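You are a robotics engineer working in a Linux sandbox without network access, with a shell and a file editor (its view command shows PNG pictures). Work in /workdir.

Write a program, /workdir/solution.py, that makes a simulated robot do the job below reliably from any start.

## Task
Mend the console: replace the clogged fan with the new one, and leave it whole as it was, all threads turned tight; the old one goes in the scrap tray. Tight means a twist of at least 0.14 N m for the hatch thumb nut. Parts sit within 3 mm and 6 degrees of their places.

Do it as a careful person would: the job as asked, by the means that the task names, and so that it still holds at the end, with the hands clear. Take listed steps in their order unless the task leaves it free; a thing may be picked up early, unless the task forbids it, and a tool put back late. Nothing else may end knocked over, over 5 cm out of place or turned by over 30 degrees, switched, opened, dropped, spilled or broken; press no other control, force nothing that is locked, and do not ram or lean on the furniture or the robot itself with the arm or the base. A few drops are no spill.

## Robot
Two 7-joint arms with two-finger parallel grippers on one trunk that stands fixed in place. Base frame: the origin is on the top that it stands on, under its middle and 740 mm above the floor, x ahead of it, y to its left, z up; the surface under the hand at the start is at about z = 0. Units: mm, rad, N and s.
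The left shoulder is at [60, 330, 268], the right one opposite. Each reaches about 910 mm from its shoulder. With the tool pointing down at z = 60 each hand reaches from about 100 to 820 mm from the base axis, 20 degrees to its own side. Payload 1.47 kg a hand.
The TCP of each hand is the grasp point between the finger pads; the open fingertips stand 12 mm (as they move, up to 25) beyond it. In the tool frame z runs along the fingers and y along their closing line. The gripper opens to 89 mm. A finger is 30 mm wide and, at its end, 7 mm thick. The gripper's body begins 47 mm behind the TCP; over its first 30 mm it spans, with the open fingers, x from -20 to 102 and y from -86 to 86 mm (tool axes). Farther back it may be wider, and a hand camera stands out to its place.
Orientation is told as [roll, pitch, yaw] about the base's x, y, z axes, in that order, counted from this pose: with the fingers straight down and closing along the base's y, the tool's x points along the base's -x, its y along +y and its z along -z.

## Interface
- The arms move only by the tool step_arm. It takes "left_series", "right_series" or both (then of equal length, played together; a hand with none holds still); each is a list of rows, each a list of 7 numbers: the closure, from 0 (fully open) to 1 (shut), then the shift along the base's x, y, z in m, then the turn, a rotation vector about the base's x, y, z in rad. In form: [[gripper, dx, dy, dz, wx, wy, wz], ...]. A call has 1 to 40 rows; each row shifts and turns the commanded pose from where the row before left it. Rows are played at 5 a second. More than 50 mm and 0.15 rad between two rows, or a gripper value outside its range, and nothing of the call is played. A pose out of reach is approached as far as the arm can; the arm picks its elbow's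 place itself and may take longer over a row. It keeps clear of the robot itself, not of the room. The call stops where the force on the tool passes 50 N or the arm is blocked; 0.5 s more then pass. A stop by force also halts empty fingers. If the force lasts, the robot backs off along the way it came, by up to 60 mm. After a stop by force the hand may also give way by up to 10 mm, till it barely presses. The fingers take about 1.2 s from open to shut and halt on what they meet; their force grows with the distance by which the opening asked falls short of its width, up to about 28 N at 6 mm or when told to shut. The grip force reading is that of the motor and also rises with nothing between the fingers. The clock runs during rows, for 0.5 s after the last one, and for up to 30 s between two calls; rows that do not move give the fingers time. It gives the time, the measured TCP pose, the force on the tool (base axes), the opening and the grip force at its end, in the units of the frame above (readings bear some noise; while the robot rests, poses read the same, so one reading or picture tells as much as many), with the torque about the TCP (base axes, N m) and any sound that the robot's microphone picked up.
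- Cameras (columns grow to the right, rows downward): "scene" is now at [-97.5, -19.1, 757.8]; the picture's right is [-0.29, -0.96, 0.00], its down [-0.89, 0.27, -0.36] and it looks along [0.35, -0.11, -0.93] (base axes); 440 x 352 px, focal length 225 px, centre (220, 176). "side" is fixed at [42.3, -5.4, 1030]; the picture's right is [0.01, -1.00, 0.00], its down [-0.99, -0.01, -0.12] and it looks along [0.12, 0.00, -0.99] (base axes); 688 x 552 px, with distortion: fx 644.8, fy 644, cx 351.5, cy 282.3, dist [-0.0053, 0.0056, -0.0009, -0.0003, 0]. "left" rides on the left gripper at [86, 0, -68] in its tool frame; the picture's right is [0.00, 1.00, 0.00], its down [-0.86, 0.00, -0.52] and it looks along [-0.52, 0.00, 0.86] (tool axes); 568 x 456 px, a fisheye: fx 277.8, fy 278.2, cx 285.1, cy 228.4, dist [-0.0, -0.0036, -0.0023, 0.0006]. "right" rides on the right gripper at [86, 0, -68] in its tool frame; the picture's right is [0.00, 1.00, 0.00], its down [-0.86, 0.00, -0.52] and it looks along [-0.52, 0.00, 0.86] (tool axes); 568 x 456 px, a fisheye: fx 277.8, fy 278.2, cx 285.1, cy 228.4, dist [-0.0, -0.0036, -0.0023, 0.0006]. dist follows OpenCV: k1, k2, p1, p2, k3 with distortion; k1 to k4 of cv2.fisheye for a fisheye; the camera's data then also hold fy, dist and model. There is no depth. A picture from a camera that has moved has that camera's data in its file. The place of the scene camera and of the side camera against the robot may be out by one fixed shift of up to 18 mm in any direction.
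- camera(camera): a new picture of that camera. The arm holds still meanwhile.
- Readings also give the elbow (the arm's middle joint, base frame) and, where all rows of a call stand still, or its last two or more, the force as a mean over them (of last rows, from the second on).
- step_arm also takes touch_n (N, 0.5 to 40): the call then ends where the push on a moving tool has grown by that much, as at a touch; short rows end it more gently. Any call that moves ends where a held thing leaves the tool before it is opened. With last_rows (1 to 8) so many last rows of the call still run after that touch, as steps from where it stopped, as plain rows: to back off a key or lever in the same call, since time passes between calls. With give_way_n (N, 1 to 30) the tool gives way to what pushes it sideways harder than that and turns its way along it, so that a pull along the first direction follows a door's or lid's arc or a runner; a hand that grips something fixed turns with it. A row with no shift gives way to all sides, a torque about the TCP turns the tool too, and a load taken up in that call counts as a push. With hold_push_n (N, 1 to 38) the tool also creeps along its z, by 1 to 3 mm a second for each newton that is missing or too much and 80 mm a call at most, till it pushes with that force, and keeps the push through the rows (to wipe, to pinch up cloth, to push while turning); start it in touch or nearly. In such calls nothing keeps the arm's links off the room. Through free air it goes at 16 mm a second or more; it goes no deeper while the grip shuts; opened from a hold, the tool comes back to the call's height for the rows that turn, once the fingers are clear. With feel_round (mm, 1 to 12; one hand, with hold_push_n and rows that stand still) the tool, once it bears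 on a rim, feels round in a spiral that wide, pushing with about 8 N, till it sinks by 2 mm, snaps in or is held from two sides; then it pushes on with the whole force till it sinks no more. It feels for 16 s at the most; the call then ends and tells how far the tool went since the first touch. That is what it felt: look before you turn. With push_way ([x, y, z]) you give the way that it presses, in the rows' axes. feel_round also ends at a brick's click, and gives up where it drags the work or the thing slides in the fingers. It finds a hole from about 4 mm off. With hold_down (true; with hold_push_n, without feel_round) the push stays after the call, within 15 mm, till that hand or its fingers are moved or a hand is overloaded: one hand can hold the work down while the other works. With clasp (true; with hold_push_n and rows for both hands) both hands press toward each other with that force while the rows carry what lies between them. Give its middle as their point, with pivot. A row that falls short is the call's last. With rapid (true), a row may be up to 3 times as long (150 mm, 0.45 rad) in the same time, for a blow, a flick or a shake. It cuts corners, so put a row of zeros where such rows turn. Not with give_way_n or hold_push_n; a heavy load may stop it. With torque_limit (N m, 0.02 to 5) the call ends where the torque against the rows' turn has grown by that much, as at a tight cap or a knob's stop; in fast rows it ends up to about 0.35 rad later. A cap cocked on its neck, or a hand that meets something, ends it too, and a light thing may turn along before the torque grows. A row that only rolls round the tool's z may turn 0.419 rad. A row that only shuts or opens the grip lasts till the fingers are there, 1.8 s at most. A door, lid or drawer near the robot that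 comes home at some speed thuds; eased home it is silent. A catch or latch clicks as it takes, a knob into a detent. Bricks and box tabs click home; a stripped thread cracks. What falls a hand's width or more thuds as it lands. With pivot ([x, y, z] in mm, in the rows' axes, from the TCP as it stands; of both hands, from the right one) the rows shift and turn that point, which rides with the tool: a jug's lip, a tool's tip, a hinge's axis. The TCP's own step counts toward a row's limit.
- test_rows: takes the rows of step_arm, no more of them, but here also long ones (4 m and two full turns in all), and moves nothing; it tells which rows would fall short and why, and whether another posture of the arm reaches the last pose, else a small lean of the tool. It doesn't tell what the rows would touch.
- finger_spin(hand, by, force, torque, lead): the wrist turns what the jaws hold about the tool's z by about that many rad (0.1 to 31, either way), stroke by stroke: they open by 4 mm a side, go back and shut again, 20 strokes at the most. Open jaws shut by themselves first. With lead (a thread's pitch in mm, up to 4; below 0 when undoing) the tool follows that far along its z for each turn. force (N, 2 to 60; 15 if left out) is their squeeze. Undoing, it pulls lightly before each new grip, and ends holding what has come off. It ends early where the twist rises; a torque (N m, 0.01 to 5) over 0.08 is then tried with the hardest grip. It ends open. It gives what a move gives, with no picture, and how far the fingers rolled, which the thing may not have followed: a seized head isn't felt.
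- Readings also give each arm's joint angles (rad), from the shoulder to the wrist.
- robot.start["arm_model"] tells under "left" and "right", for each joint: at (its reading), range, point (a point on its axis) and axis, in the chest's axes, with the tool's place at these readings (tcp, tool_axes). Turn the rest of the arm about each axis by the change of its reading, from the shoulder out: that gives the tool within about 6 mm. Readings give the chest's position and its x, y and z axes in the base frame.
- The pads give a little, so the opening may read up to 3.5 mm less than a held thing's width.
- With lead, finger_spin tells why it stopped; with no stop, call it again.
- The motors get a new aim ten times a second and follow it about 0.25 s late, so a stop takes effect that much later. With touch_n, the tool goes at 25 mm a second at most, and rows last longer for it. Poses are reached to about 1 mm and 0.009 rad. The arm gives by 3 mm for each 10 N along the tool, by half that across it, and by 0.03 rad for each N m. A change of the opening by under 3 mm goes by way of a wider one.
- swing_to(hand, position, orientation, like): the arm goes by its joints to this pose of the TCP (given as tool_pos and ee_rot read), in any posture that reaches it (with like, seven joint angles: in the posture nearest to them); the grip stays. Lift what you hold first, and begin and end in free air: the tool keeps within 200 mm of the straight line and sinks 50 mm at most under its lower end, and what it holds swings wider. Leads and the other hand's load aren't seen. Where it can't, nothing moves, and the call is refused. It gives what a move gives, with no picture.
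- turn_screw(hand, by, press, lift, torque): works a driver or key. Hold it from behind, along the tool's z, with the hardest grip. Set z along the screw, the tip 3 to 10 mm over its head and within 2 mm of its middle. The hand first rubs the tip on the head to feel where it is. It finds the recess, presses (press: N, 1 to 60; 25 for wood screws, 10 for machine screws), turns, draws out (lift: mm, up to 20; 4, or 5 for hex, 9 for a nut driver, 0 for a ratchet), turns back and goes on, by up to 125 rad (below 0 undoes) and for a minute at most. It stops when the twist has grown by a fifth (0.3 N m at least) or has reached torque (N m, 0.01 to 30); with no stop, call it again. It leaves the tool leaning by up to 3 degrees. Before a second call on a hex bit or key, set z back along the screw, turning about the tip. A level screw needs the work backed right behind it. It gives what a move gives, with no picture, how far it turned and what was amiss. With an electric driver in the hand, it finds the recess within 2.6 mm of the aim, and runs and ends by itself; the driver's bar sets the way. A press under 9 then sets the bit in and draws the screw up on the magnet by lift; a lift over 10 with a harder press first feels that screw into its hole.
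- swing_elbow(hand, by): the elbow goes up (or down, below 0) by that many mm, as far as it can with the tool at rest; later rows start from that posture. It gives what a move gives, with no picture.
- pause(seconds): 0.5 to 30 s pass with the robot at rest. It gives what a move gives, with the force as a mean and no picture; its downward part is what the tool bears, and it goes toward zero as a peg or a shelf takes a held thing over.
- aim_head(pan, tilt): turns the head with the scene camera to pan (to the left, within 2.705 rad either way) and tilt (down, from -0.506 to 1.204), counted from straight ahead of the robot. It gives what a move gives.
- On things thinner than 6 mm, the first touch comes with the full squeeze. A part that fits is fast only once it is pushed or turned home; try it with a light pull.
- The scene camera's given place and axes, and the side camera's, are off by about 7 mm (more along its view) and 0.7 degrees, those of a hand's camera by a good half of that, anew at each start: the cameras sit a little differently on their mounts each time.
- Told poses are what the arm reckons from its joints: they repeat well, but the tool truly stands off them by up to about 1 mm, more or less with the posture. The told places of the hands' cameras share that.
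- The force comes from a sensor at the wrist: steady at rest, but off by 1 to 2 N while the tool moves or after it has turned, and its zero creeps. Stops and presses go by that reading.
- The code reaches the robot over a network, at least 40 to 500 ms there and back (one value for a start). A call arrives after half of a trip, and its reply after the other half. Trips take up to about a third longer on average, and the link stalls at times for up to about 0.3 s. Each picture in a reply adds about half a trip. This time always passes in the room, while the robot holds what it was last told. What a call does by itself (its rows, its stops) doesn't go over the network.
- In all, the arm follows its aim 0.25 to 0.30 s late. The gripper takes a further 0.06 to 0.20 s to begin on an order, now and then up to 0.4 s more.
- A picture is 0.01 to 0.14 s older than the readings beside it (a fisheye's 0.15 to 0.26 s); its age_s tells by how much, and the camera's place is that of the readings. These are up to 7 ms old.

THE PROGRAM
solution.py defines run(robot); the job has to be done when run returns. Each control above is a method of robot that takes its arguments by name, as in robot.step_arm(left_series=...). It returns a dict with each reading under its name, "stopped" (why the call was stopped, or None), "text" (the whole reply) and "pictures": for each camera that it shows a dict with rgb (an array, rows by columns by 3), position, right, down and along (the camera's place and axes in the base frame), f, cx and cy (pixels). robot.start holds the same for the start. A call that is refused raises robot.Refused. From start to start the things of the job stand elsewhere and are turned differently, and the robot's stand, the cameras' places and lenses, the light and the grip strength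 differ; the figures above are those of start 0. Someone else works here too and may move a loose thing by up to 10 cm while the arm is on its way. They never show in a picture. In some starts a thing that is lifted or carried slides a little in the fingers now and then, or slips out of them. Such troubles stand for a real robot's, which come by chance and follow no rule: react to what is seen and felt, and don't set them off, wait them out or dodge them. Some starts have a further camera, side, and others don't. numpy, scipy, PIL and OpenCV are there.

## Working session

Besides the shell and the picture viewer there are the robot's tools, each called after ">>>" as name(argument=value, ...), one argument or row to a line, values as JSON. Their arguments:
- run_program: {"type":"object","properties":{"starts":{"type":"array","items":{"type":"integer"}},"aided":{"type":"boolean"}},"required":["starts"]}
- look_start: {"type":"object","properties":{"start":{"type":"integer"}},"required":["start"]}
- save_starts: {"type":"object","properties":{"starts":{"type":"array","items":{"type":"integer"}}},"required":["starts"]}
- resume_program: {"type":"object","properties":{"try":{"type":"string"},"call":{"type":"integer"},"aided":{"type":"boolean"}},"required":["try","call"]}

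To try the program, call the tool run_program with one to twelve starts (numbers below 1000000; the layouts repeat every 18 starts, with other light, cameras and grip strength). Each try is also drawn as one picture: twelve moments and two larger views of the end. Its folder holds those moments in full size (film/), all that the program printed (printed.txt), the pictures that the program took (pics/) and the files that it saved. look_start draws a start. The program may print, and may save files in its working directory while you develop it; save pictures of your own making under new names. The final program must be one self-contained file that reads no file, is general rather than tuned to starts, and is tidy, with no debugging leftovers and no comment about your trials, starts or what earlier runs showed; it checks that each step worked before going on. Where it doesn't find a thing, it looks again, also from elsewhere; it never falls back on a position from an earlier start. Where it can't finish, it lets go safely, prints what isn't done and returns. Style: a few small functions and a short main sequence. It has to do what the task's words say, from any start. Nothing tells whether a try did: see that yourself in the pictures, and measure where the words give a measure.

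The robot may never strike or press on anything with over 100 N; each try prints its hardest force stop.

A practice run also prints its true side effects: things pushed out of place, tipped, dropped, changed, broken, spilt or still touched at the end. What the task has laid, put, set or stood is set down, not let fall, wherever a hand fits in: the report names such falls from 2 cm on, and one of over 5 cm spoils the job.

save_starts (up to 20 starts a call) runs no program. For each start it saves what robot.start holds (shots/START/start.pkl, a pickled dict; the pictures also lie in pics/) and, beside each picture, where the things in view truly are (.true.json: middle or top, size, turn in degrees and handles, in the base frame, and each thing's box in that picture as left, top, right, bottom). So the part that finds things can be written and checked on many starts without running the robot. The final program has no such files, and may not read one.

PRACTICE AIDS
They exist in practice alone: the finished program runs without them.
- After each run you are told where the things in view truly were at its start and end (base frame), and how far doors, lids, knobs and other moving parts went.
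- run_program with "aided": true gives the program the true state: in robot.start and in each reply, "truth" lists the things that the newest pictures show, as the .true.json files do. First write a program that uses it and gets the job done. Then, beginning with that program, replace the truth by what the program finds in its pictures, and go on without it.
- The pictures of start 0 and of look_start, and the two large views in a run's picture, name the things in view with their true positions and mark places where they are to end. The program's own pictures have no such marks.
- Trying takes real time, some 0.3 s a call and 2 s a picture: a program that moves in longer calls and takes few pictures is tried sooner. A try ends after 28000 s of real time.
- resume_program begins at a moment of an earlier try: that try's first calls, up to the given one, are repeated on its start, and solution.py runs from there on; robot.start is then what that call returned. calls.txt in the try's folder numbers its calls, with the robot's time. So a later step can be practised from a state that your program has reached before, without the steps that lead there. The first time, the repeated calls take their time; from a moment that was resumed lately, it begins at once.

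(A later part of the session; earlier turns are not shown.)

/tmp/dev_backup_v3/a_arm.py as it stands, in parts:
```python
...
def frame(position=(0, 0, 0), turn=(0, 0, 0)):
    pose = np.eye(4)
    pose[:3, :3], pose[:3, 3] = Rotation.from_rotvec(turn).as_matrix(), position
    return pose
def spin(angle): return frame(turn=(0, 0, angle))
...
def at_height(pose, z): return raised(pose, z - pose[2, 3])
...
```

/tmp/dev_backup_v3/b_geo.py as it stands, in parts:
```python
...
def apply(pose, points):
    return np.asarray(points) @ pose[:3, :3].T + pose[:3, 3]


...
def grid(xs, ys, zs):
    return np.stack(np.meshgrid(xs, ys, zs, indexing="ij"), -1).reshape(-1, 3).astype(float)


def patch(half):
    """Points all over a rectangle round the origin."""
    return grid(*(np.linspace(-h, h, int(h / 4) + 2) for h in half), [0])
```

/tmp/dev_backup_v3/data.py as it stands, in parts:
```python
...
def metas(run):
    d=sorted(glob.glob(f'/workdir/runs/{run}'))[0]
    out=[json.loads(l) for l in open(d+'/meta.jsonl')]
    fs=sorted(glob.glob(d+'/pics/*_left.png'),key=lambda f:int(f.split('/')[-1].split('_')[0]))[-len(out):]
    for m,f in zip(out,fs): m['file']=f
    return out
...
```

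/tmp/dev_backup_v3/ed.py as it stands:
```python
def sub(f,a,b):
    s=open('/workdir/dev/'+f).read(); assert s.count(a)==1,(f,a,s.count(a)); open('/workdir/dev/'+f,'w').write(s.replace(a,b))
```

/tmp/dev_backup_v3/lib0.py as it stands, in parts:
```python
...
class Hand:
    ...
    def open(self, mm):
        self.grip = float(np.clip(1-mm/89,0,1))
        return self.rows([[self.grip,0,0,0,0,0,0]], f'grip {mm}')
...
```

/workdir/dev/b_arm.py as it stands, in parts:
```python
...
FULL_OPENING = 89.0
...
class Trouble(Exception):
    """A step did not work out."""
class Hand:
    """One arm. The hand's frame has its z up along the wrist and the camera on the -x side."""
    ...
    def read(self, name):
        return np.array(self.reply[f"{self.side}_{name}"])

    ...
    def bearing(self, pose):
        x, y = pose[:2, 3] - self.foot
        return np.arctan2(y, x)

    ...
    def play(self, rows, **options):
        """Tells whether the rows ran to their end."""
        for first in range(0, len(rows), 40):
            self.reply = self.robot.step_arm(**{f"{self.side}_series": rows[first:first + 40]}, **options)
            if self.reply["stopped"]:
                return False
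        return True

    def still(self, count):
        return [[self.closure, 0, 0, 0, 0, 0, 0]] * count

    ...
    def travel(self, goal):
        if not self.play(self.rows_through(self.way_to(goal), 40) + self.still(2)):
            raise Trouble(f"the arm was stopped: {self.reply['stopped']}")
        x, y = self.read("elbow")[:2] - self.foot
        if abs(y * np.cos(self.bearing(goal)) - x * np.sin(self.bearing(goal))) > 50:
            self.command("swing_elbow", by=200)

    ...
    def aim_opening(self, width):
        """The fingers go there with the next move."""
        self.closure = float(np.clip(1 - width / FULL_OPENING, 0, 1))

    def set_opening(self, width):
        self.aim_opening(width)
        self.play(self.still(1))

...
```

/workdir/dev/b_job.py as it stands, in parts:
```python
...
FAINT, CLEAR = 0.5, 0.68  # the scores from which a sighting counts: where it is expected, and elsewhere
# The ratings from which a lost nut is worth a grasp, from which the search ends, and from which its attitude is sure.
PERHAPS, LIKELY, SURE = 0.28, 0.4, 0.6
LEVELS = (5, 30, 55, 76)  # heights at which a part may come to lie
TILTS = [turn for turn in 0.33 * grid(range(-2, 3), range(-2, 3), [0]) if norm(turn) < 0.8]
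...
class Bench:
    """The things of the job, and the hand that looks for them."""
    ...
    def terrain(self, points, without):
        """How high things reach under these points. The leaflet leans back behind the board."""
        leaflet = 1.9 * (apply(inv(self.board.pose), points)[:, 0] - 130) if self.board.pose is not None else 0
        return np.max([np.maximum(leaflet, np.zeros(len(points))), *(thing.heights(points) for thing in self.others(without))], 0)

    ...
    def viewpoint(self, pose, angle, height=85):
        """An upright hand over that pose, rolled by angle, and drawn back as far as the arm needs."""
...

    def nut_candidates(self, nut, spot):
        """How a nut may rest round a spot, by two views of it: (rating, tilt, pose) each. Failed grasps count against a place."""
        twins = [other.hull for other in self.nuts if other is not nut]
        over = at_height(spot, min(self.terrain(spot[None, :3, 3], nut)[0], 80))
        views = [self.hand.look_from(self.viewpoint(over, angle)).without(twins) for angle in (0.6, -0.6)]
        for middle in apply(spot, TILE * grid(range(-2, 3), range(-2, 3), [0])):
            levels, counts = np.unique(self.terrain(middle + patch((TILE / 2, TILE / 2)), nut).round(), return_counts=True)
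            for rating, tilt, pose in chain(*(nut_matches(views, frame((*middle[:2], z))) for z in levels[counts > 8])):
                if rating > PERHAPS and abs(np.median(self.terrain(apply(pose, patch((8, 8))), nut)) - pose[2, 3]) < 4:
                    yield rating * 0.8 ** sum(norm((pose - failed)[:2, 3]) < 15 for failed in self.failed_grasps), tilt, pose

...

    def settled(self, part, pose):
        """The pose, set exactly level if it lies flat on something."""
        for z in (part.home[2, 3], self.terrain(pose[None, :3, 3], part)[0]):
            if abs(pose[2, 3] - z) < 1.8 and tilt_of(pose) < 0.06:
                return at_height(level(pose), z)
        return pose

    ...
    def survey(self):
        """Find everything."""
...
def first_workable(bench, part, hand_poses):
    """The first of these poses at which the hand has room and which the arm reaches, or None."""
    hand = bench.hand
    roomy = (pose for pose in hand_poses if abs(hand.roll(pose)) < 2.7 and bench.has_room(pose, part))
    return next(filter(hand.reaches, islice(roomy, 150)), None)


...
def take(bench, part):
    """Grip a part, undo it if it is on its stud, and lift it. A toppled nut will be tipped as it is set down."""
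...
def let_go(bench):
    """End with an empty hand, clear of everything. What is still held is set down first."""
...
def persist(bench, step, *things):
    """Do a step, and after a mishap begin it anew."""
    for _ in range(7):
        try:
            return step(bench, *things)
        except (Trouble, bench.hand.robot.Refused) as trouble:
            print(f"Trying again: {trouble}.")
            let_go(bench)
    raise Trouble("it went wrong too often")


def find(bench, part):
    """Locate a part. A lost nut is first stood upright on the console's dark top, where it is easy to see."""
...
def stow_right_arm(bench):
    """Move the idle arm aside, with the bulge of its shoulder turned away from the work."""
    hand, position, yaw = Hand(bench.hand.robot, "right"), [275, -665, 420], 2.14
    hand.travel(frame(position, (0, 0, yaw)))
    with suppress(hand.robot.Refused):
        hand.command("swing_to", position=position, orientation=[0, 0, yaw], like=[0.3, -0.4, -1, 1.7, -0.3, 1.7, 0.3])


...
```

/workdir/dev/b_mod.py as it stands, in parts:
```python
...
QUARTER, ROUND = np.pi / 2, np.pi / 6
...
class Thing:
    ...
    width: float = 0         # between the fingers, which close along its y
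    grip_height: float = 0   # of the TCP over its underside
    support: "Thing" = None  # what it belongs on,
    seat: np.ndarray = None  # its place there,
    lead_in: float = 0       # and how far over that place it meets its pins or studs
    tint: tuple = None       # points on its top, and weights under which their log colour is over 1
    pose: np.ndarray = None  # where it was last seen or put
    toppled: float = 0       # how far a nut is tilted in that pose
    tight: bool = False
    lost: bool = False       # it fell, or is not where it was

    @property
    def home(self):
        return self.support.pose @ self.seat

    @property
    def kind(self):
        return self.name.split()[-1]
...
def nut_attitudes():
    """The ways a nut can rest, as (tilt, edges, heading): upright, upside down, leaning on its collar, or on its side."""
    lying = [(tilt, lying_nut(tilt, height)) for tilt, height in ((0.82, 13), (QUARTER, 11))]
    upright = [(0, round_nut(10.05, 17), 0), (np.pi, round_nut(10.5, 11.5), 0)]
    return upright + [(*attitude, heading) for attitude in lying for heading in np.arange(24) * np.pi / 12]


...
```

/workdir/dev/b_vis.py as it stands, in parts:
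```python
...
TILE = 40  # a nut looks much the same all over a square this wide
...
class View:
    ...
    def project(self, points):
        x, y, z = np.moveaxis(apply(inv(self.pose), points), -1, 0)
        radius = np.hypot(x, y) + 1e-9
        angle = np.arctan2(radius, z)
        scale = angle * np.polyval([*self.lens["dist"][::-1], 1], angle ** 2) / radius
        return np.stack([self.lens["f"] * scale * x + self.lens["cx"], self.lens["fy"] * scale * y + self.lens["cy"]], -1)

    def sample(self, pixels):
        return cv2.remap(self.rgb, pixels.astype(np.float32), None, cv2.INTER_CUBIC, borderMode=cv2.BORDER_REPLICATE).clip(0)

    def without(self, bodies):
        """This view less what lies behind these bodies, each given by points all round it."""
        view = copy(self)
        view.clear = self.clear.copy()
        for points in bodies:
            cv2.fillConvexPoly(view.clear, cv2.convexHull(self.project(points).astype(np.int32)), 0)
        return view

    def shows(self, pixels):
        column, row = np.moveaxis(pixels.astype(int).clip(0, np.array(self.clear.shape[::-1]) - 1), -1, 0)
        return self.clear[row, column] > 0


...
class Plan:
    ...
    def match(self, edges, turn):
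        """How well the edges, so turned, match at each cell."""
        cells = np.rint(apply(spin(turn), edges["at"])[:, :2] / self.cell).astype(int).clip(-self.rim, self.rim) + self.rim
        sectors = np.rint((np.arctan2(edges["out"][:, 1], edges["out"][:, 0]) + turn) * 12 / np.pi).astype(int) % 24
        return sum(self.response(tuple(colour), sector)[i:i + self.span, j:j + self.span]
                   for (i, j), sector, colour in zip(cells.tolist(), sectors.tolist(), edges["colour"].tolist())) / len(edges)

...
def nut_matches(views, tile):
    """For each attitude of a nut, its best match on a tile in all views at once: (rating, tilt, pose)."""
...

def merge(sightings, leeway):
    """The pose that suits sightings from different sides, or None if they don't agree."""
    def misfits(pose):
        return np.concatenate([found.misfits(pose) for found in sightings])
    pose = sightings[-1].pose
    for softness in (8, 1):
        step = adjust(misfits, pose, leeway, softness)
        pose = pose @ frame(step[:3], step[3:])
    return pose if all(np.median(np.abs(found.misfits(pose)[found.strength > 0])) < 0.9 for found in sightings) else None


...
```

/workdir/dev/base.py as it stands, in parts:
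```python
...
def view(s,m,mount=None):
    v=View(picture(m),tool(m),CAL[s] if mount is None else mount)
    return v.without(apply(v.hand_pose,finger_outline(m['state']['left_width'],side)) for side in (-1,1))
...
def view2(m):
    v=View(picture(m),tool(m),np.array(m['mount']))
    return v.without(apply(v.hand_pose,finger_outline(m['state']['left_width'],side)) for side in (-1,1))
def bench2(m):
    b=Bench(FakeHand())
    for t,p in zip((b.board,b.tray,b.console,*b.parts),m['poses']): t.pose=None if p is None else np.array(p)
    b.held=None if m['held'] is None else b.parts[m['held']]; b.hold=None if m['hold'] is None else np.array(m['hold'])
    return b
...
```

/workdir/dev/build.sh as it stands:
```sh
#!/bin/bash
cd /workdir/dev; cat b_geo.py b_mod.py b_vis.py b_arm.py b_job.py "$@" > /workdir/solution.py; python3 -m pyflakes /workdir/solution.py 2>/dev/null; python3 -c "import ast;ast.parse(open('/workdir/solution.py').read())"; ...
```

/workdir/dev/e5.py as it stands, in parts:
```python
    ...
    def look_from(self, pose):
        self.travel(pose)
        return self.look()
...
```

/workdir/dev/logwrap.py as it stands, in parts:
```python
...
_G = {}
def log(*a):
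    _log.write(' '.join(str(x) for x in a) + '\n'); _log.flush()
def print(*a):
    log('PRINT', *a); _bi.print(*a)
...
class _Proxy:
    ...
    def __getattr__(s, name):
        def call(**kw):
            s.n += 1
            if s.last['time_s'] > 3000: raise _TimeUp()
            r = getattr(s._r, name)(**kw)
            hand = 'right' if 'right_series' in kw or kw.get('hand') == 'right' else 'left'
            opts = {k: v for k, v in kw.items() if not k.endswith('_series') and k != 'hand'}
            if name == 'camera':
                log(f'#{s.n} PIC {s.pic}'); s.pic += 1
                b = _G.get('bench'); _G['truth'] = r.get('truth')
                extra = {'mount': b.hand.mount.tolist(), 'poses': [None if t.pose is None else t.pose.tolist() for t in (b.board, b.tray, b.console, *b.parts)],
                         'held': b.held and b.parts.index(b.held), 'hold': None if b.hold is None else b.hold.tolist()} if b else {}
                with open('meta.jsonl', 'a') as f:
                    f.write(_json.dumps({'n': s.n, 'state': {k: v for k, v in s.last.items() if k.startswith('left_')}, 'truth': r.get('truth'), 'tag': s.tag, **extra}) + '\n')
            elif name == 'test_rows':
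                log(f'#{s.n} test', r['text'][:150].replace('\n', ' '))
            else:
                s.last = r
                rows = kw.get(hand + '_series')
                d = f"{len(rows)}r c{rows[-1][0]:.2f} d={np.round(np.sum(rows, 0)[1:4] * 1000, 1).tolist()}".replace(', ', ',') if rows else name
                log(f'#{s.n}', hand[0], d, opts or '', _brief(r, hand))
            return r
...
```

>>> run_program(
  starts=[66,54,69],
  aided=true,
)

```text
start 66: the program ran to its end; ended at 1125 s after 1040 calls; force stops 0; side effects: none; picture: runs/028_start66/film.png
truly, at the start (base frame, mm): new fan middle [305.0, 318.0, 14.0], turned 70.0 degrees; service hatch middle [287.0, 95.0, 83.0], turned -90.0 degrees; hatch thumb nut middle [287.0, 170.0, 85.0], turned -90.0 degrees; hatch thumb nut middle [287.0, 20.0, 85.0], turned -90.0 degrees; scrap tray top [257.0, -175.0, 10.0], turned -90.0 degrees; console leaflet middle [597.0, 118.0, 133.0], turned -90.0 degrees; game console middle [287.0, 65.0, 47.0], turned -90.0 degrees; insulating tape middle [660.0, -210.0, 10.0], turned -90.0 degrees; beige kit board middle [312.0, 110.0, 3.0], turned -90.0 degrees; scrap tray middle [257.0, -175.0, 20.0], turned -90.0 degrees; mug middle [630.0, -350.0, 48.0], turned -50.0 degrees
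truly, at the end (base frame, mm): new fan middle [305.0, 318.0, 14.0], turned 70.0 degrees; service hatch middle [287.0, 95.0, 84.0], turned -90.0 degrees; hatch thumb nut middle [287.0, 170.0, 85.0], turned -90.0 degrees; hatch thumb nut middle [350.0, -120.0, 17.0], turned -39.0 degrees; scrap tray top [257.0, -177.0, 10.0], turned -91.0 degrees; game console middle [287.0, 65.0, 47.0], turned -90.0 degrees; beige kit board middle [312.0, 110.0, 3.0], turned -90.0 degrees; console leaflet middle [597.0, 118.0, 133.0], turned -90.0 degrees; scrap tray middle [257.0, -177.0, 20.0], turned -91.0 degrees
Trying again: the thumb nut lies where the fingers can't take it.
Trying again: the thumb nut lies where the fingers can't take it.
Trying again: the thumb nut lies where the fingers can't take it.
Trying again: the thumb nut lies where the fingers can't take it.
Trying again: the thumb nut lies where the fingers can't take it.
Trying again: the thumb nut lies where the fingers can't take it.
Trying again: the thumb nut lies where the fingers can't take it.
GAVE UP it went wrong too often

start 54: the program ran to its end; ended at 880 s after 1277 calls; force stops 0; side effects: none; picture: runs/028_start54/film.png
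truly, at the start (base frame, mm): new fan middle [123.0, 210.0, 11.0], turned -8.0 degrees; service hatch middle [237.0, 45.0, 83.0], turned -90.0 degrees; hatch thumb nut middle [237.0, 120.0, 85.0], turned -90.0 degrees; hatch thumb nut middle [237.0, -30.0, 85.0], turned -90.0 degrees; scrap tray top [207.0, -225.0, 10.0], turned -90.0 degrees; console leaflet middle [524.0, 101.0, 133.0], turned -94.0 degrees; game console middle [237.0, 15.0, 47.0], turned -90.0 degrees; insulating tape middle [610.0, -260.0, 10.0], turned -90.0 degrees; scrap tray middle [207.0, -225.0, 20.0], turned -90.0 degrees; beige kit board middle [262.0, 60.0, 3.0], turned -90.0 degrees; mug middle [580.0, -400.0, 48.0], turned -50.0 degrees
truly, at the end (base frame, mm): new fan middle [123.0, 210.0, 11.0], turned -8.0 degrees; service hatch middle [237.0, 45.0, 84.0], turned -90.0 degrees; hatch thumb nut middle [237.0, 120.0, 85.0], turned -90.0 degrees; hatch thumb nut middle [212.0, 109.0, 88.0], turned 71.0 degrees; scrap tray top [207.0, -225.0, 10.0], turned -90.0 degrees; game console middle [237.0, 15.0, 47.0], turned -90.0 degrees; console leaflet middle [524.0, 101.0, 133.0], turned -94.0 degrees; beige kit board middle [262.0, 60.0, 3.0], turned -90.0 degrees; scrap tray middle [207.0, -225.0, 20.0], turned -90.0 degrees
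Trying again: the thumb nut lies where the fingers can't take it.
Trying again: the thumb nut lies where the fingers can't take it.
Trying again: the thumb nut lies where the fingers can't take it.
Trying again: the thumb nut lies where the fingers can't take it.
Trying again: the thumb nut lies where the fingers can't take it.
Trying again: the thumb nut lies where the fingers can't take it.
Trying again: the thumb nut lies where the fingers can't take it.
GAVE UP it went wrong too often

start 69: the program ran to its end; ended at 857 s after 953 calls; force stops 0; side effects: none; picture: runs/028_start69/film.png
truly, at the start (base frame, mm): new fan middle [147.0, 224.0, 14.0], turned 177.0 degrees; service hatch middle [237.0, 45.0, 83.0], turned -90.0 degrees; hatch thumb nut middle [237.0, 120.0, 85.0], turned -90.0 degrees; hatch thumb nut middle [237.0, -30.0, 85.0], turned -90.0 degrees; scrap tray top [207.0, -225.0, 10.0], turned -90.0 degrees; game console middle [237.0, 15.0, 47.0], turned -90.0 degrees; console leaflet middle [540.0, 169.0, 133.0], turned -97.0 degrees; beige kit board middle [262.0, 60.0, 3.0], turned -90.0 degrees; scrap tray middle [207.0, -225.0, 20.0], turned -90.0 degrees; insulating tape middle [610.0, -260.0, 10.0], turned -90.0 degrees
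truly, at the end (base frame, mm): new fan middle [147.0, 224.0, 14.0], turned 177.0 degrees; service hatch middle [237.0, 45.0, 84.0], turned -90.0 degrees; hatch thumb nut middle [237.0, 120.0, 85.0], turned -90.0 degrees; hatch thumb nut middle [180.0, 106.0, 88.0], turned -62.0 degrees; scrap tray top [207.0, -225.0, 10.0], turned -90.0 degrees; game console middle [237.0, 15.0, 47.0], turned -90.0 degrees; beige kit board middle [262.0, 60.0, 3.0], turned -90.0 degrees; console leaflet middle [540.0, 169.0, 133.0], turned -97.0 degrees; scrap tray middle [207.0, -225.0, 20.0], turned -90.0 degrees
Trying again: the thumb nut lies where the fingers can't take it.
Trying again: the thumb nut lies where the fingers can't take it.
Trying again: the thumb nut lies where the fingers can't take it.
Trying again: the thumb nut lies where the fingers can't take it.
Trying again: the thumb nut lies where the fingers can't take it.
Trying again: the thumb nut lies where the fingers can't take it.
Trying again: the thumb nut lies where the fingers can't take it.
GAVE UP it went wrong too often
```

```bash
cd /workdir/dev; for s in 66 54 69; do echo "---- $s"; awk '/=== DROP/{f=1} f' /workdir/runs/028_start$s/log.txt | grep -E "=== DROP|candidates|find_nut|PRINT|first_workable" | awk '/PRINT/{n++} n<2' | cut -c1-200; grep " test " /workdir/runs/028_start$s/log.txt | cut -d' ' -f3- | sed 's/[0-9.]\+/N/g' | cut -c1-120| sort | uniq -c | sort -rn | head -5; done
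```

```text
---- 66
=== DROP top [259. -26. 135.]
   > candidates at [273.  -4.] 0.67 t180 [293.6 -90.7 6.0] yaw 0.0 ; 0.67 t0 [293.6 -90.7 6.0] yaw 0.0 ; 0.30 t0 [295.6 48.3 77.0] yaw 0.0 11s
   > find_nut False t180 [293.6 -90.7 6.0] yaw 0.0 TRUE [([287.0, 170.0, 85.0], -90.0, 0), ([293.0, -87.0, 15.0], 58.0, 180)] 10.7s
   > first_workable [293.6 -97.0 36.5] yaw 90.0 tilt 20.1 0.0s
   > first_workable [330.7 -25.2 103.8] yaw 89.7 tilt 63.0 0.3s
   > candidates at [331. -42.] 0.52 t90 [330.7 -48.6 74.0] yaw 90.0 ; 0.42 t90 [329.7 -40.6 74.0] yaw -90.0 ; 0.32 t47 [339.7 11.4 74.0] yaw -30.0 9s
   > find_nut False t90 [330.7 -48.6 74.0] yaw 90.0 TRUE [([287.0, 170.0, 85.0], -90.0, 0), ([330.0, -41.0, 85.0], 3.0, 90)] 8.6s
   > first_workable [330.7 -55.0 104.5] yaw 90.0 tilt 20.1 0.0s
   > first_workable [330.7 -25.2 103.8] yaw 89.7 tilt 63.0 0.0s
   > candidates at [331. -42.] 0.71 t0 [330.7 -42.6 74.0] yaw 0.0 ; 0.59 t180 [330.7 -42.6 74.0] yaw 0.0 ; 0.29 t90 [340.7 10.4 77.0] yaw 0.0 7s
   > find_nut True t0 [330.7 -42.6 74.0] yaw 0.0 TRUE [([287.0, 170.0, 85.0], -90.0, 0), ([331.0, -42.0, 83.0], -44.0, 0)] 7.4s
   > first_workable [331.5 -44.0 103.5] yaw -156.3 tilt 0.0 0.0s
=== DROP hatch [252.  26. 135.]
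   > candidates at [292.  -9.] 0.31 t47 [248.7 20.9 77.0] yaw -120.0 ; 0.30 t90 [290.7 63.9 93.0] yaw 0.0 ; 0.30 t90 [290.7 63.9 93.0] yaw 0.0 10s
   > candidates at [287. -26.] 0.31 t0 [207.5 -124.7 6.0] yaw 0.0 ; 0.30 t47 [249.5 21.3 77.0] yaw -120.0 ; 0.30 t47 [249.5 21.3 77.0] yaw -120.0 11s
   > candidates at [287.  94.] 0.49 t0 [249.0 19.3 77.0] yaw 0.0 ; 0.49 t180 [249.0 20.3 77.0] yaw 0.0 ; 0.29 t90 [268.0 17.3 74.0] yaw 0.0 10s
   > find_nut False t0 [249.0 19.3 77.0] yaw 0.0 TRUE [([287.0, 170.0, 85.0], -90.0, 0), ([246.0, 16.0, 88.0], 157.0, 52)] 31.0s
   > first_workable [249.0 19.3 103.5] yaw -150.0 tilt 0.0 0.0s
   > first_workable [280.6 -31.5 101.8] yaw -150.3 tilt 0.0 0.1s
   > candidates at [281. -31.] 0.48 t47 [280.7 -27.4 74.0] yaw -120.0 ; 0.41 t47 [279.7 -27.4 74.0] yaw -105.0 11s
   > find_nut False t47 [280.7 -27.4 74.0] yaw -120.0 TRUE [([287.0, 170.0, 85.0], -90.0, 0), ([277.0, -32.0, 85.0], 157.0, 52)] 10.8s
   > first_workable [283.9 -21.9 104.5] yaw -120.0 tilt 20.1 0.0s
   > first_workable [280.7 -39.7 105.3] yaw -90.3 tilt 26.8 0.0s
   > candidates at [281. -31.] 0.73 t0 [280.7 -34.4 74.0] yaw 0.0 ; 0.60 t180 [279.7 -34.4 74.0] yaw 0.0 ; 0.32 t0 [207.7 -123.4 6.0] yaw 0.0 12s
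   > find_nut True t0 [280.7 -34.4 74.0] yaw 0.0 TRUE [([287.0, 170.0, 85.0], -90.0, 0), ([281.0, -34.0, 83.0], -165.0, 0)] 12.5s
   > first_workable [281.0 -36.0 103.5] yaw -145.2 tilt 0.0 0.0s
=== DROP any [ 349. -121.  135.]
   > candidates at [315. -78.] 0.33 t180 [351.2 -119.2 6.0] yaw 0.0 ; 0.32 t0 [350.2 -120.2 6.0] yaw 0.0 ; 0.29 t180 [272.2 -12.2 74.0] yaw 0.0 10s
   > candidates at [287. -26.] 0.38 t180 [351.5 -120.7 6.0] yaw 0.0 ; 0.37 t0 [350.5 -121.7 6.0] yaw 0.0 ; 0.28 t90 [335.5 14.3 74.0] yaw 0.0 11s
   > candidates at [ 286. -146.] 0.32 t0 [343.0 -131.7 6.0] yaw 0.0 ; 0.31 t180 [343.0 -122.7 6.0] yaw 0.0 ; 0.30 t180 [354.0 -115.7 6.0] yaw 0.0 10s
   > candidates at [397. -26.] 0.34 t0 [348.5 -123.1 6.0] yaw 0.0 ; 0.31 t180 [348.5 -124.1 6.0] yaw 0.0 7s
   > candidates at [ 396. -146.] 0.31 t0 [350.0 -118.1 6.0] yaw 0.0 ; 0.29 t47 [326.0 -107.1 6.0] yaw -45.0 ; 0.29 t47 [326.0 -107.1 6.0] yaw -45.0 6s
   > candidates at [177. -25.]  9s
   > candidates at [ 176. -145.] 0.36 t0 [212.0 -121.3 10.0] yaw 0.0 ; 0.31 t180 [212.0 -121.3 10.0] yaw 0.0 ; 0.29 t0 [276.0 -120.3 6.0] yaw 0.0 8s
   > candidates at [287.  94.] 0.29 t90 [198.0 110.3 6.0] yaw 90.0 12s
   > candidates at [ 286. -266.] 0.31 t90 [219.6 -272.7 0.0] yaw 90.0 ; 0.30 t90 [255.6 -273.7 0.0] yaw 90.0 ; 0.30 t90 [255.6 -273.7 0.0] yaw 90.0 8s
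   > candidates at [397.  94.] 0.32 t90 [345.0 64.9 74.0] yaw 90.0 ; 0.32 t90 [345.0 104.9 74.0] yaw -90.0 ; 0.32 t90 [345.0 104.9 74.0] yaw -90.0 6s
   > candidates at [ 396. -266.]  6s
   > candidates at [177.  95.] 0.31 t90 [250.0 58.7 77.0] yaw 90.0 ; 0.29 t90 [235.0 58.7 74.0] yaw -90.0 7s
   > candidates at [ 176. -265.] 0.46 t47 [104.6 -319.3 0.0] yaw 15.0 ; 0.41 t0 [88.6 -284.3 0.0] yaw 0.0 ; 0.41 t0 [88.6 -284.3 0.0] yaw 0.0 6s
   > find_nut False t47 [104.6 -319.3 0.0] yaw 15.0 TRUE [([287.0, 170.0, 85.0], -90.0, 0), ([350.0, -120.0, 17.0], -39.0, 90)] 105.7s
   > first_workable None 0.5s
PRINT Trying again: the thumb nut lies where the fingers can't take it.
   > candidates at [ 105. -319.] 0.44 t47 [105.6 -346.3 0.0] yaw -15.0 ; 0.44 t47 [104.6 -319.3 0.0] yaw 15.0 ; 0.44 t47 [104.6 -319.3 0.0] yaw 15.0 6s
   > find_nut False t47 [105.6 -346.3 0.0] yaw -15.0 TRUE [([287.0, 170.0, 85.0], -90.0, 0), ([350.0, -120.0, 17.0], -39.0, 90)] 6.3s
   > first_workable None 0.6s
    120 left hand would fall short: row N, N, N, N, N, N, N, N, N (row N: the arm would meet the other arm; short by N mm and N 
    118 left hand would fall short: row N, N, N, N, N, N, N, N, N, N (row N: the arm would meet the other arm; short by N mm and
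    116 left hand would fall short: row N, N, N, N, N, N, N, N, N, N, N, N, N (row N: the arm would meet the other arm; short by
    111 left hand would fall short: row N, N, N, N, N, N, N, N, N, N, N, N (row N: the arm would meet the other arm; short by N 
     75 left hand would fall short: row N, N, N, N, N, N, N, N, N, N, N (row N: the arm would meet the other arm; short by N mm 
---- 54
=== DROP top [232. -75. 135.]
   > candidates at [235. -53.] 0.59 t90 [240.8 -76.1 74.0] yaw -135.0 ; 0.55 t90 [238.8 -75.1 74.0] yaw -120.0 ; 0.29 t90 [222.8 -141.1 6.0] yaw -90.0 9s
   > find_nut False t90 [240.8 -76.1 74.0] yaw -135.0 TRUE [([237.0, 120.0, 85.0], -90.0, 0), ([236.0, -81.0, 85.0], 144.0, 90)] 9.4s
   > first_workable [245.3 -71.6 104.5] yaw -135.0 tilt 20.1 0.0s
   > first_workable [223.6 -80.0 103.8] yaw 179.8 tilt 63.0 0.0s
   > candidates at [240. -80.] 0.84 t0 [240.1 -81.0 74.0] yaw 0.0 ; 0.68 t180 [240.1 -81.0 74.0] yaw 0.0 ; 0.29 t90 [286.1 -36.0 74.0] yaw 0.0 12s
   > find_nut True t0 [240.1 -81.0 74.0] yaw 0.0 TRUE [([237.0, 120.0, 85.0], -90.0, 0), ([241.0, -81.0, 83.0], 76.0, 0)] 11.9s
   > first_workable [240.4 -81.3 100.5] yaw -149.9 tilt 0.0 0.0s
=== DROP hatch [201. 105. 135.]
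   > candidates at [221.  12.]  12s
   > candidates at [236.  45.] 0.35 t47 [205.2 108.3 77.0] yaw 15.0 ; 0.34 t47 [205.2 107.3 77.0] yaw 30.0 ; 0.29 t90 [185.2 106.3 74.0] yaw 0.0 10s
   > candidates at [236. -75.] 0.29 t90 [291.8 -37.7 77.0] yaw 180.0 ; 0.29 t90 [293.8 -35.7 74.0] yaw 180.0 ; 0.29 t0 [238.8 -4.7 77.0] yaw 0.0 10s
   > candidates at [126.  46.] 0.35 t47 [205.2 107.6 77.0] yaw 15.0 ; 0.33 t180 [204.2 105.6 77.0] yaw 0.0 ; 0.32 t90 [177.2 106.6 74.0] yaw 0.0 8s
   > candidates at [126. -74.]  8s
   > candidates at [346.  45.] 0.35 t90 [294.2 23.9 74.0] yaw -90.0 ; 0.32 t90 [294.2 15.9 74.0] yaw 90.0 ; 0.31 t90 [294.2 54.9 74.0] yaw 90.0 7s
   > candidates at [346. -75.]  6s
   > candidates at [237. 165.] 0.28 t90 [232.6 87.3 77.0] yaw 120.0 7s
   > candidates at [127. 166.]  6s
   > candidates at [347. 165.]  5s
   > candidates at [ 235. -195.] 0.34 t47 [155.5 -141.7 6.0] yaw 0.0 ; 0.32 t0 [252.5 -167.7 10.0] yaw 0.0 ; 0.32 t0 [252.5 -167.7 10.0] yaw 0.0 9s
   > candidates at [ 125. -194.] 0.40 t180 [36.5 -280.4 0.0] yaw 0.0 ; 0.39 t90 [46.5 -271.4 0.0] yaw -75.0 ; 0.35 t0 [89.5 -280.4 0.0] yaw 0.0 8s
   > candidates at [ 345. -195.]  6s
   > candidates at [237. 285.] 0.28 t180 [147.9 190.3 6.0] yaw 0.0 6s
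   > candidates at [127. 286.] 0.35 t47 [106.9 301.6 0.0] yaw -30.0 ; 0.32 t47 [110.9 309.6 0.0] yaw -30.0 ; 0.29 t47 [38.9 273.6 0.0] yaw 75.0 6s
   > candidates at [347. 285.]  5s
   > candidates at [ 235. -315.] 0.31 t0 [158.1 -279.7 10.0] yaw 0.0 ; 0.29 t0 [157.1 -276.7 6.0] yaw 0.0 9s
   > candidates at [ 125. -314.] 0.48 t180 [90.1 -286.4 0.0] yaw 0.0 ; 0.44 t180 [36.1 -378.4 0.0] yaw 0.0 ; 0.44 t180 [36.1 -378.4 0.0] yaw 0.0 7s
   > find_nut False t180 [90.1 -286.4 0.0] yaw 0.0 TRUE [([237.0, 120.0, 85.0], -90.0, 0), ([212.0, 109.0, 88.0], 71.0, 54)] 136.5s
   > first_workable None 0.8s
PRINT Trying again: the thumb nut lies where the fingers can't take it.
   > candidates at [  90. -286.] 0.52 t180 [90.1 -285.4 0.0] yaw 0.0 ; 0.47 t90 [104.1 -289.4 0.0] yaw -135.0 ; 0.44 t180 [36.1 -378.4 0.0] yaw 0.0 7s
   > find_nut False t180 [90.1 -285.4 0.0] yaw 0.0 TRUE [([237.0, 120.0, 85.0], -90.0, 0), ([212.0, 109.0, 88.0], 71.0, 54)] 7.5s
   > first_workable None 0.7s
    153 left hand would fall short: row N, N, N, N, N, N, N, N (row N: the arm would meet the other arm; short by N mm and N rad
    133 left hand would fall short: row N, N, N, N, N, N, N (row N: the arm would meet the other arm; short by N mm and N rad; n
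    126 left hand would fall short: row N, N, N, N, N, N, N, N, N, N, N (row N: the arm would meet the other arm; short by N mm 
    126 left hand would fall short: row N, N, N, N, N, N (row N: the arm would meet the other arm; short by N mm and N rad; no c
    122 left hand would fall short: row N, N, N, N, N, N, N, N, N, N, N, N (row N: the arm would meet the other arm; short by N 
---- 69
=== DROP top [252. -75. 135.]
   > candidates at [244. -52.] 0.62 t47 [259.2 -72.3 74.0] yaw 15.0 ; 0.61 t47 [258.2 -72.3 74.0] yaw 15.0 ; 0.29 t0 [239.2 -1.3 77.0] yaw 0.0 10s
   > find_nut False t47 [259.2 -72.3 74.0] yaw 15.0 TRUE [([237.0, 120.0, 85.0], -90.0, 0), ([264.0, -71.0, 85.0], -97.0, 47)] 9.8s
   > first_workable [253.1 -74.0 104.5] yaw 15.0 tilt 20.1 0.0s
   > first_workable [260.8 -80.4 105.3] yaw 0.2 tilt 27.0 0.0s
   > candidates at [252. -80.] 0.79 t0 [255.4 -80.4 74.0] yaw 0.0 ; 0.66 t180 [254.4 -80.4 74.0] yaw 0.0 ; 0.29 t180 [234.4 3.6 77.0] yaw 0.0 11s
   > find_nut True t0 [255.4 -80.4 74.0] yaw 0.0 TRUE [([237.0, 120.0, 85.0], -90.0, 0), ([254.0, -81.0, 83.0], -115.0, 0)] 11.0s
   > first_workable [255.1 -80.8 100.5] yaw -150.0 tilt 0.0 0.0s
=== DROP hatch [202.  45. 135.]
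   > candidates at [229. -18.] 0.30 t47 [180.7 -77.2 74.0] yaw -75.0 ; 0.29 t47 [185.7 -34.2 77.0] yaw -15.0 ; 0.29 t47 [185.7 -34.2 77.0] yaw -15.0 10s
   > candidates at [238. -75.] 0.31 t90 [290.9 -37.1 77.0] yaw 180.0 ; 0.30 t0 [239.9 -4.1 77.0] yaw 0.0 ; 0.30 t0 [239.9 -4.1 77.0] yaw 0.0 11s
   > candidates at [237.  45.] 0.31 t90 [181.4 105.9 77.0] yaw -150.0 ; 0.28 t90 [293.4 105.9 74.0] yaw 180.0 ; 0.28 t90 [293.4 105.9 74.0] yaw 180.0 10s
   > candidates at [128. -76.]  8s
   > candidates at [127.  44.] 0.29 t90 [173.4 104.4 77.0] yaw 45.0 ; 0.29 t90 [201.4 104.4 74.0] yaw 165.0 ; 0.29 t90 [201.4 104.4 74.0] yaw 165.0 8s
   > candidates at [348. -75.]  6s
   > candidates at [347.  45.] 0.31 t90 [297.4 14.5 74.0] yaw -90.0 ; 0.30 t90 [297.4 19.5 74.0] yaw 90.0 7s
   > candidates at [ 239. -195.] 0.35 t47 [157.5 -143.1 6.0] yaw 0.0 ; 0.32 t0 [255.5 -169.1 10.0] yaw 0.0 ; 0.32 t0 [255.5 -169.1 10.0] yaw 0.0 10s
   > candidates at [237. 165.] 0.30 t180 [153.8 224.9 21.0] yaw 0.0 ; 0.30 t180 [153.8 224.9 21.0] yaw 0.0 8s
   > candidates at [ 129. -196.] 0.41 t180 [39.5 -281.6 0.0] yaw 0.0 ; 0.37 t90 [49.5 -271.6 0.0] yaw -75.0 ; 0.31 t47 [96.5 -295.6 0.0] yaw 45.0 7s
   > find_nut False t180 [39.5 -281.6 0.0] yaw 0.0 TRUE [([237.0, 120.0, 85.0], -90.0, 0), ([180.0, 106.0, 88.0], -62.0, 90)] 84.1s
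   > first_workable None 0.7s
PRINT Trying again: the thumb nut lies where the fingers can't take it.
   > candidates at [  40. -282.] 0.41 t47 [97.5 -296.6 0.0] yaw 60.0 ; 0.40 t90 [48.5 -272.6 0.0] yaw -75.0 ; 0.40 t90 [48.5 -272.6 0.0] yaw -75.0 6s
   > find_nut False t47 [97.5 -296.6 0.0] yaw 60.0 TRUE [([237.0, 120.0, 85.0], -90.0, 0), ([180.0, 106.0, 88.0], -62.0, 90)] 6.5s
   > first_workable None 0.4s
    203 left hand would fall short: row N, N, N, N, N, N (row N: the arm would meet the other arm; short by N mm and N rad; no c
    162 left hand would fall short: row N, N, N, N, N, N, N (row N: the arm would meet the other arm; short by N mm and N rad; n
     66 left hand would fall short: row N, N, N, N, N, N, N, N, N, N, N, N, N, N, N, N (row N: the arm would meet the other arm;
     58 left hand would fall short: row N, N, N, N, N, N, N, N (row N: the arm would meet the other arm; short by N mm and N rad
     48 left hand would fall short: row N, N, N, N, N, N, N, N, N, N, N, N, N, N, N, N, N (row N: the arm would meet the other a
```

```bash
cd /workdir/runs; for d in 02[3678]_start*; do awk -v d=$d '/ test /{n++} /first_workable/{ if ($3!="None" && n>m) m=n; n=0} END{printf "%s:%d ", d, m}' $d/log.txt; done; echo; cd /workdir/dev; for d in /workdir/runs/02[036]_start*; do grep -H -B14 -m3 -E "PRINT Trying again: the .*(did not come|sits badly|did not go down)" $d/log.txt | grep -E "STEP|leaves|left the|slipp|PRINT" | cut -c15-230; done | head -50
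```

```text
023_start10:2 023_start13:1 023_start2:1 023_start36:7 023_start37:14 023_start39:4 023_start4:1 023_start50:4 023_start51:7 023_start52:1 023_start53:1 023_start7:4 026_start54:1 026_start55:4 026_start57:1 026_start59:1 026_start60:1 026_start61:1 026_start63:1 026_start65:1 026_start66:1 026_start67:1 026_start68:1 026_start69:1 027_start61:2 027_start67:2 028_start54:1 028_start66:15 028_start69:1 
023_start37/log.txt:PRINT Trying again: the thumb nut sits badly in the fingers.
023_start53/log.txt:PRINT Trying again: the thumb nut sits badly in the fingers.
```

```bash
cd /workdir/dev; cat > e7.py <<'EOF'
from ed import sub
sub('b_mod.py','((0.82, 13), (QUARTER, 11))','((0.86, 13), (QUARTER, 11))')
sub('b_job.py','islice(roomy, 150)','islice(roomy, 40)')
sub('b_vis.py','''def merge(''','''def difference(before, after, points):
    """How much two views differ at a raster of points, less what a slight shift or a soft shadow makes."""
    pixels = [view.project(points) for view in (before, after)]
    old, new = (cv2.GaussianBlur(np.log(view.sample(at) + 16), (0, 0), 0.7) for view, at in zip((before, after), pixels))
    new -= cv2.GaussianBlur((new - old).clip(-0.1, 0.1), (0, 0), 12)
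    excess = np.maximum(new - cv2.dilate(old, None), cv2.erode(old, None) - new)
    return (excess - 0.01).clip(0, 0.1).mean(-1) * before.shows(pixels[0]) * after.shows(pixels[1])


def merge(''')
s=open('b_job.py').read()
a=s.index('    def nut_candidates('); b=s.index('    def settled(')
s=s[:a]+'''    def overview(self):
        """Two views of the console and all round it."""
        self.hand.aim_opening(FULL_OPENING)
        return [self.hand.look_from(self.viewpoint(self.console.pose @ frame((0, y, 0)), angle, 250)) for y, angle in ((-130, -0.6), (30, 0.6))]

    def changes(self, nut):
        """Points all over the board, and how plainly (0 to 1) something has come there since the nut was last in view."""
        points = apply(self.board.pose, grid(np.arange(-150, 150, 1.5), np.arange(-400, 400, 1.5), [0]))
        points[:, 2] = self.terrain(points, nut) + 10
        raster, (was_at, before) = points.reshape(200, -1, 3), nut.last_seen
        change = sum(difference(old, new, raster) for old, new in zip(before, self.overview()))
        change = cv2.GaussianBlur(change * (norm(raster[..., :2] - was_at[:2, 3], axis=-1) > 22), (0, 0), 4)
        return points, change.ravel() / CHANGE

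    def nut_candidates(self, nut, spot):
        """How a nut may rest round a spot, by two views of it: (rating, tilt, pose) each."""
        twins = [other.hull for other in self.nuts if other is not nut]
        over = frame((*spot[:2], min(self.terrain(spot[None], nut)[0], 80)))
        views = [self.hand.look_from(self.viewpoint(over, angle)).without(twins) for angle in (0.6, -0.6)]
        for middle in spot + TILE * grid(range(-2, 3), range(-2, 3), [0]):
            levels, counts = np.unique(self.terrain(middle + patch((TILE / 2, TILE / 2)), nut).round(), return_counts=True)
            for rating, tilt, pose in chain(*(nut_matches(views, frame((*middle[:2], z))) for z in levels[counts > 8])):
                if rating > 0.2 and pose[0, 3] > 115 and abs(np.median(self.terrain(apply(pose, patch((8, 8))), nut)) - pose[2, 3]) < 4:
                    yield rating, tilt, pose

    def find_nut(self, nut):
        """Seek a lost nut where the scene has changed, where it was, and all round the console. Tells whether it surely stands."""
        points, change = self.changes(nut)

        def merit(match):
            return match[0] + 0.2 * min(1, change[norm(points - match[2][:3, 3], axis=1).argmin()])

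        sweep = apply(self.console.pose, grid((-50, 70), range(-240, 121, 120), [0]))
        for spot in (points[change.argmax()], nut.pose[:3, 3], *sweep):
            best = max(self.nut_candidates(nut, spot), key=merit, default=None)
            if best and merit(best) > LIKELY:
                rating, nut.toppled, nut.pose = best
                return rating > SURE and not nut.toppled
        raise Trouble("the thumb nut is nowhere to be seen")

'''+s[b:]
open('b_job.py','w').write(s)
sub('b_job.py','''# The ratings from which a lost nut is worth a grasp, from which the search ends, and from which its attitude is sure.
PERHAPS, LIKELY, SURE = 0.28, 0.4, 0.6
''','''LIKELY, SURE = 0.45, 0.6  # the ratings from which a lost nut is worth a grasp, and from which its attitude is sure
CHANGE = 0.02
''')
sub('b_job.py','''    for _ in range(7):
        if not (part.is_nut and part.lost) or bench.find_nut(part):
''','''    if part.is_nut and not part.lost:
        part.last_seen = part.pose, bench.overview()
    for _ in range(7):
        if not (part.is_nut and part.lost) or bench.find_nut(part):
''')
sub('b_mod.py','''    tight: bool = False
''','''    last_seen: tuple = None  # where a nut was before it was taken, and views of the scene then
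    tight: bool = False
''')
EOF
python3 e7.py
cat > exp6.py <<'EOF'


def _truth_pose(bench, nut):
    twin = bench.nuts[1]
    c = [t for t in _G['truth'] if t['name'] == 'hatch thumb nut' and 'centre' in t and norm(np.array(t['centre'][:2]) - twin.pose[:2, 3]) > 8]
    return np.array(c[0]['centre'], float) if c else None

_changes = Bench.changes
def _chg(s, nut):
    s.hand.robot.tag = 'after'; points, change = _changes(s, nut); s.hand.robot.tag = 'near'
    t = _truth_pose(s, nut); d = norm((points - (t if t is not None else 0))[:, :2], axis=1)
    log('   > change peak', points[change.argmax()].round(), '%.2f' % change.max(), 'true', t, 'there %.2f' % change[d.argmin()], 'elsewhere %.2f' % change[d > 35].max())
    return points, change
Bench.changes = _chg


def _run(robot):
    bench = Bench(Hand(robot, "left")); hand = bench.hand
    rng = np.random.default_rng(int(abs(hand.pose[0, 3]) * 10))
    stow_right_arm(bench); bench.survey()
    nut = bench.nuts[0]; W = bench.console.pose
    try:
        hand.robot.tag = 'before'; find(bench, nut)
        for where in ('hatch', 'any', 'hatch', 'hatch'):
            if hand.reply['time_s'] > 900: break
            take(bench, nut)
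            xy = {'hatch': (rng.choice([-35, 35]), rng.choice([-68, -30, 60])), 'any': (rng.uniform(60, 90), -215)}[where]
            p = frame((*apply(W, (*xy, 0))[:2], 135)); p = p @ spin(hand.bearing(p) + np.pi + rng.uniform(-1.5, 1.5)) @ frame(turn=(0, rng.uniform(0.6, 1.0), 0))
            hand.travel(p)
            if where == 'any': hand.travel(at_height(p, 70))
            log('=== DROP', where, p[:3, 3].round())
            hand.set_opening(60); hand.play(hand.still(6)); hand.travel(at_height(hand.pose, 150))
            let_go(bench)
            for attempt in range(2):
                try: find(bench, nut); break
                except Trouble as t: print('trouble', t); let_go(bench)
            else: break
            hand.robot.tag = 'before'; nut.last_seen = nut.pose, bench.overview()
    except Trouble as t:
        print('GAVE UP', t)
EOF
sed -i 's/> 3000: raise _TimeUp/> _CAP: raise _TimeUp/; s/^_G = {}/_G = {}; _CAP = 3000/' logwrap.py; echo "_CAP = 1050" >> exp6.py
./build.sh logwrap.py exp6.py; python3 undefined.py
cat > t67.py <<'EOF'
from base import *
M=metas('028_start54'); m=M[-1]; b=bench2(m); nut=b.nuts[0]
V=[view2(x) for x in M[1:3]]
b.overview=lambda: V; nut.last_seen=(nut.pose,V); t0=time.time(); p,c=b.changes(nut); print(p.shape,c.shape,c.max(),time.time()-t0)
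t0=time.time(); norm(p-p[0],axis=1).argmin(); print(time.time()-t0)
EOF
python3 t67.py
```

```text
1257 /workdir/solution.py
unused {'cache'}
longest 210
(106800, 3) (106800,) 0.0 0.13585495948791504
0.0020704269409179688
```

```bash
cd /workdir/dev; wc -l b_*.py; cat exp6.py; ls /workdir
```

```text
  113 b_arm.py
   76 b_geo.py
  482 b_job.py
  207 b_mod.py
   78 b_mod_old.py
  226 b_vis.py
  131 b_vis_old.py
 1313 total


def _truth_pose(bench, nut):
    twin = bench.nuts[1]
    c = [t for t in _G['truth'] if t['name'] == 'hatch thumb nut' and 'centre' in t and norm(np.array(t['centre'][:2]) - twin.pose[:2, 3]) > 8]
    return np.array(c[0]['centre'], float) if c else None

_changes = Bench.changes
def _chg(s, nut):
    s.hand.robot.tag = 'after'; points, change = _changes(s, nut); s.hand.robot.tag = 'near'
    t = _truth_pose(s, nut); d = norm((points - (t if t is not None else 0))[:, :2], axis=1)
    log('   > change peak', points[change.argmax()].round(), '%.2f' % change.max(), 'true', t, 'there %.2f' % change[d.argmin()], 'elsewhere %.2f' % change[d > 35].max())
    return points, change
Bench.changes = _chg


def _run(robot):
    bench = Bench(Hand(robot, "left")); hand = bench.hand
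    rng = np.random.default_rng(int(abs(hand.pose[0, 3]) * 10))
    stow_right_arm(bench); bench.survey()
    nut = bench.nuts[0]; W = bench.console.pose
    try:
        hand.robot.tag = 'before'; find(bench, nut)
        for where in ('hatch', 'any', 'hatch', 'hatch'):
            if hand.reply['time_s'] > 900: break
            take(bench, nut)
            xy = {'hatch': (rng.choice([-35, 35]), rng.choice([-68, -30, 60])), 'any': (rng.uniform(60, 90), -215)}[where]
            p = frame((*apply(W, (*xy, 0))[:2], 135)); p = p @ spin(hand.bearing(p) + np.pi + rng.uniform(-1.5, 1.5)) @ frame(turn=(0, rng.uniform(0.6, 1.0), 0))
            hand.travel(p)
            if where == 'any': hand.travel(at_height(p, 70))
            log('=== DROP', where, p[:3, 3].round())
            hand.set_opening(60); hand.play(hand.still(6)); hand.travel(at_height(hand.pose, 150))
            let_go(bench)
            for attempt in range(2):
                try: find(bench, nut); break
                except Trouble as t: print('trouble', t); let_go(bench)
            else: break
            hand.robot.tag = 'before'; nut.last_seen = nut.pose, bench.overview()
    except Trouble as t:
        print('GAVE UP', t)
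_CAP = 1050
dev
pics
runs
shots
solution.py
start0
```

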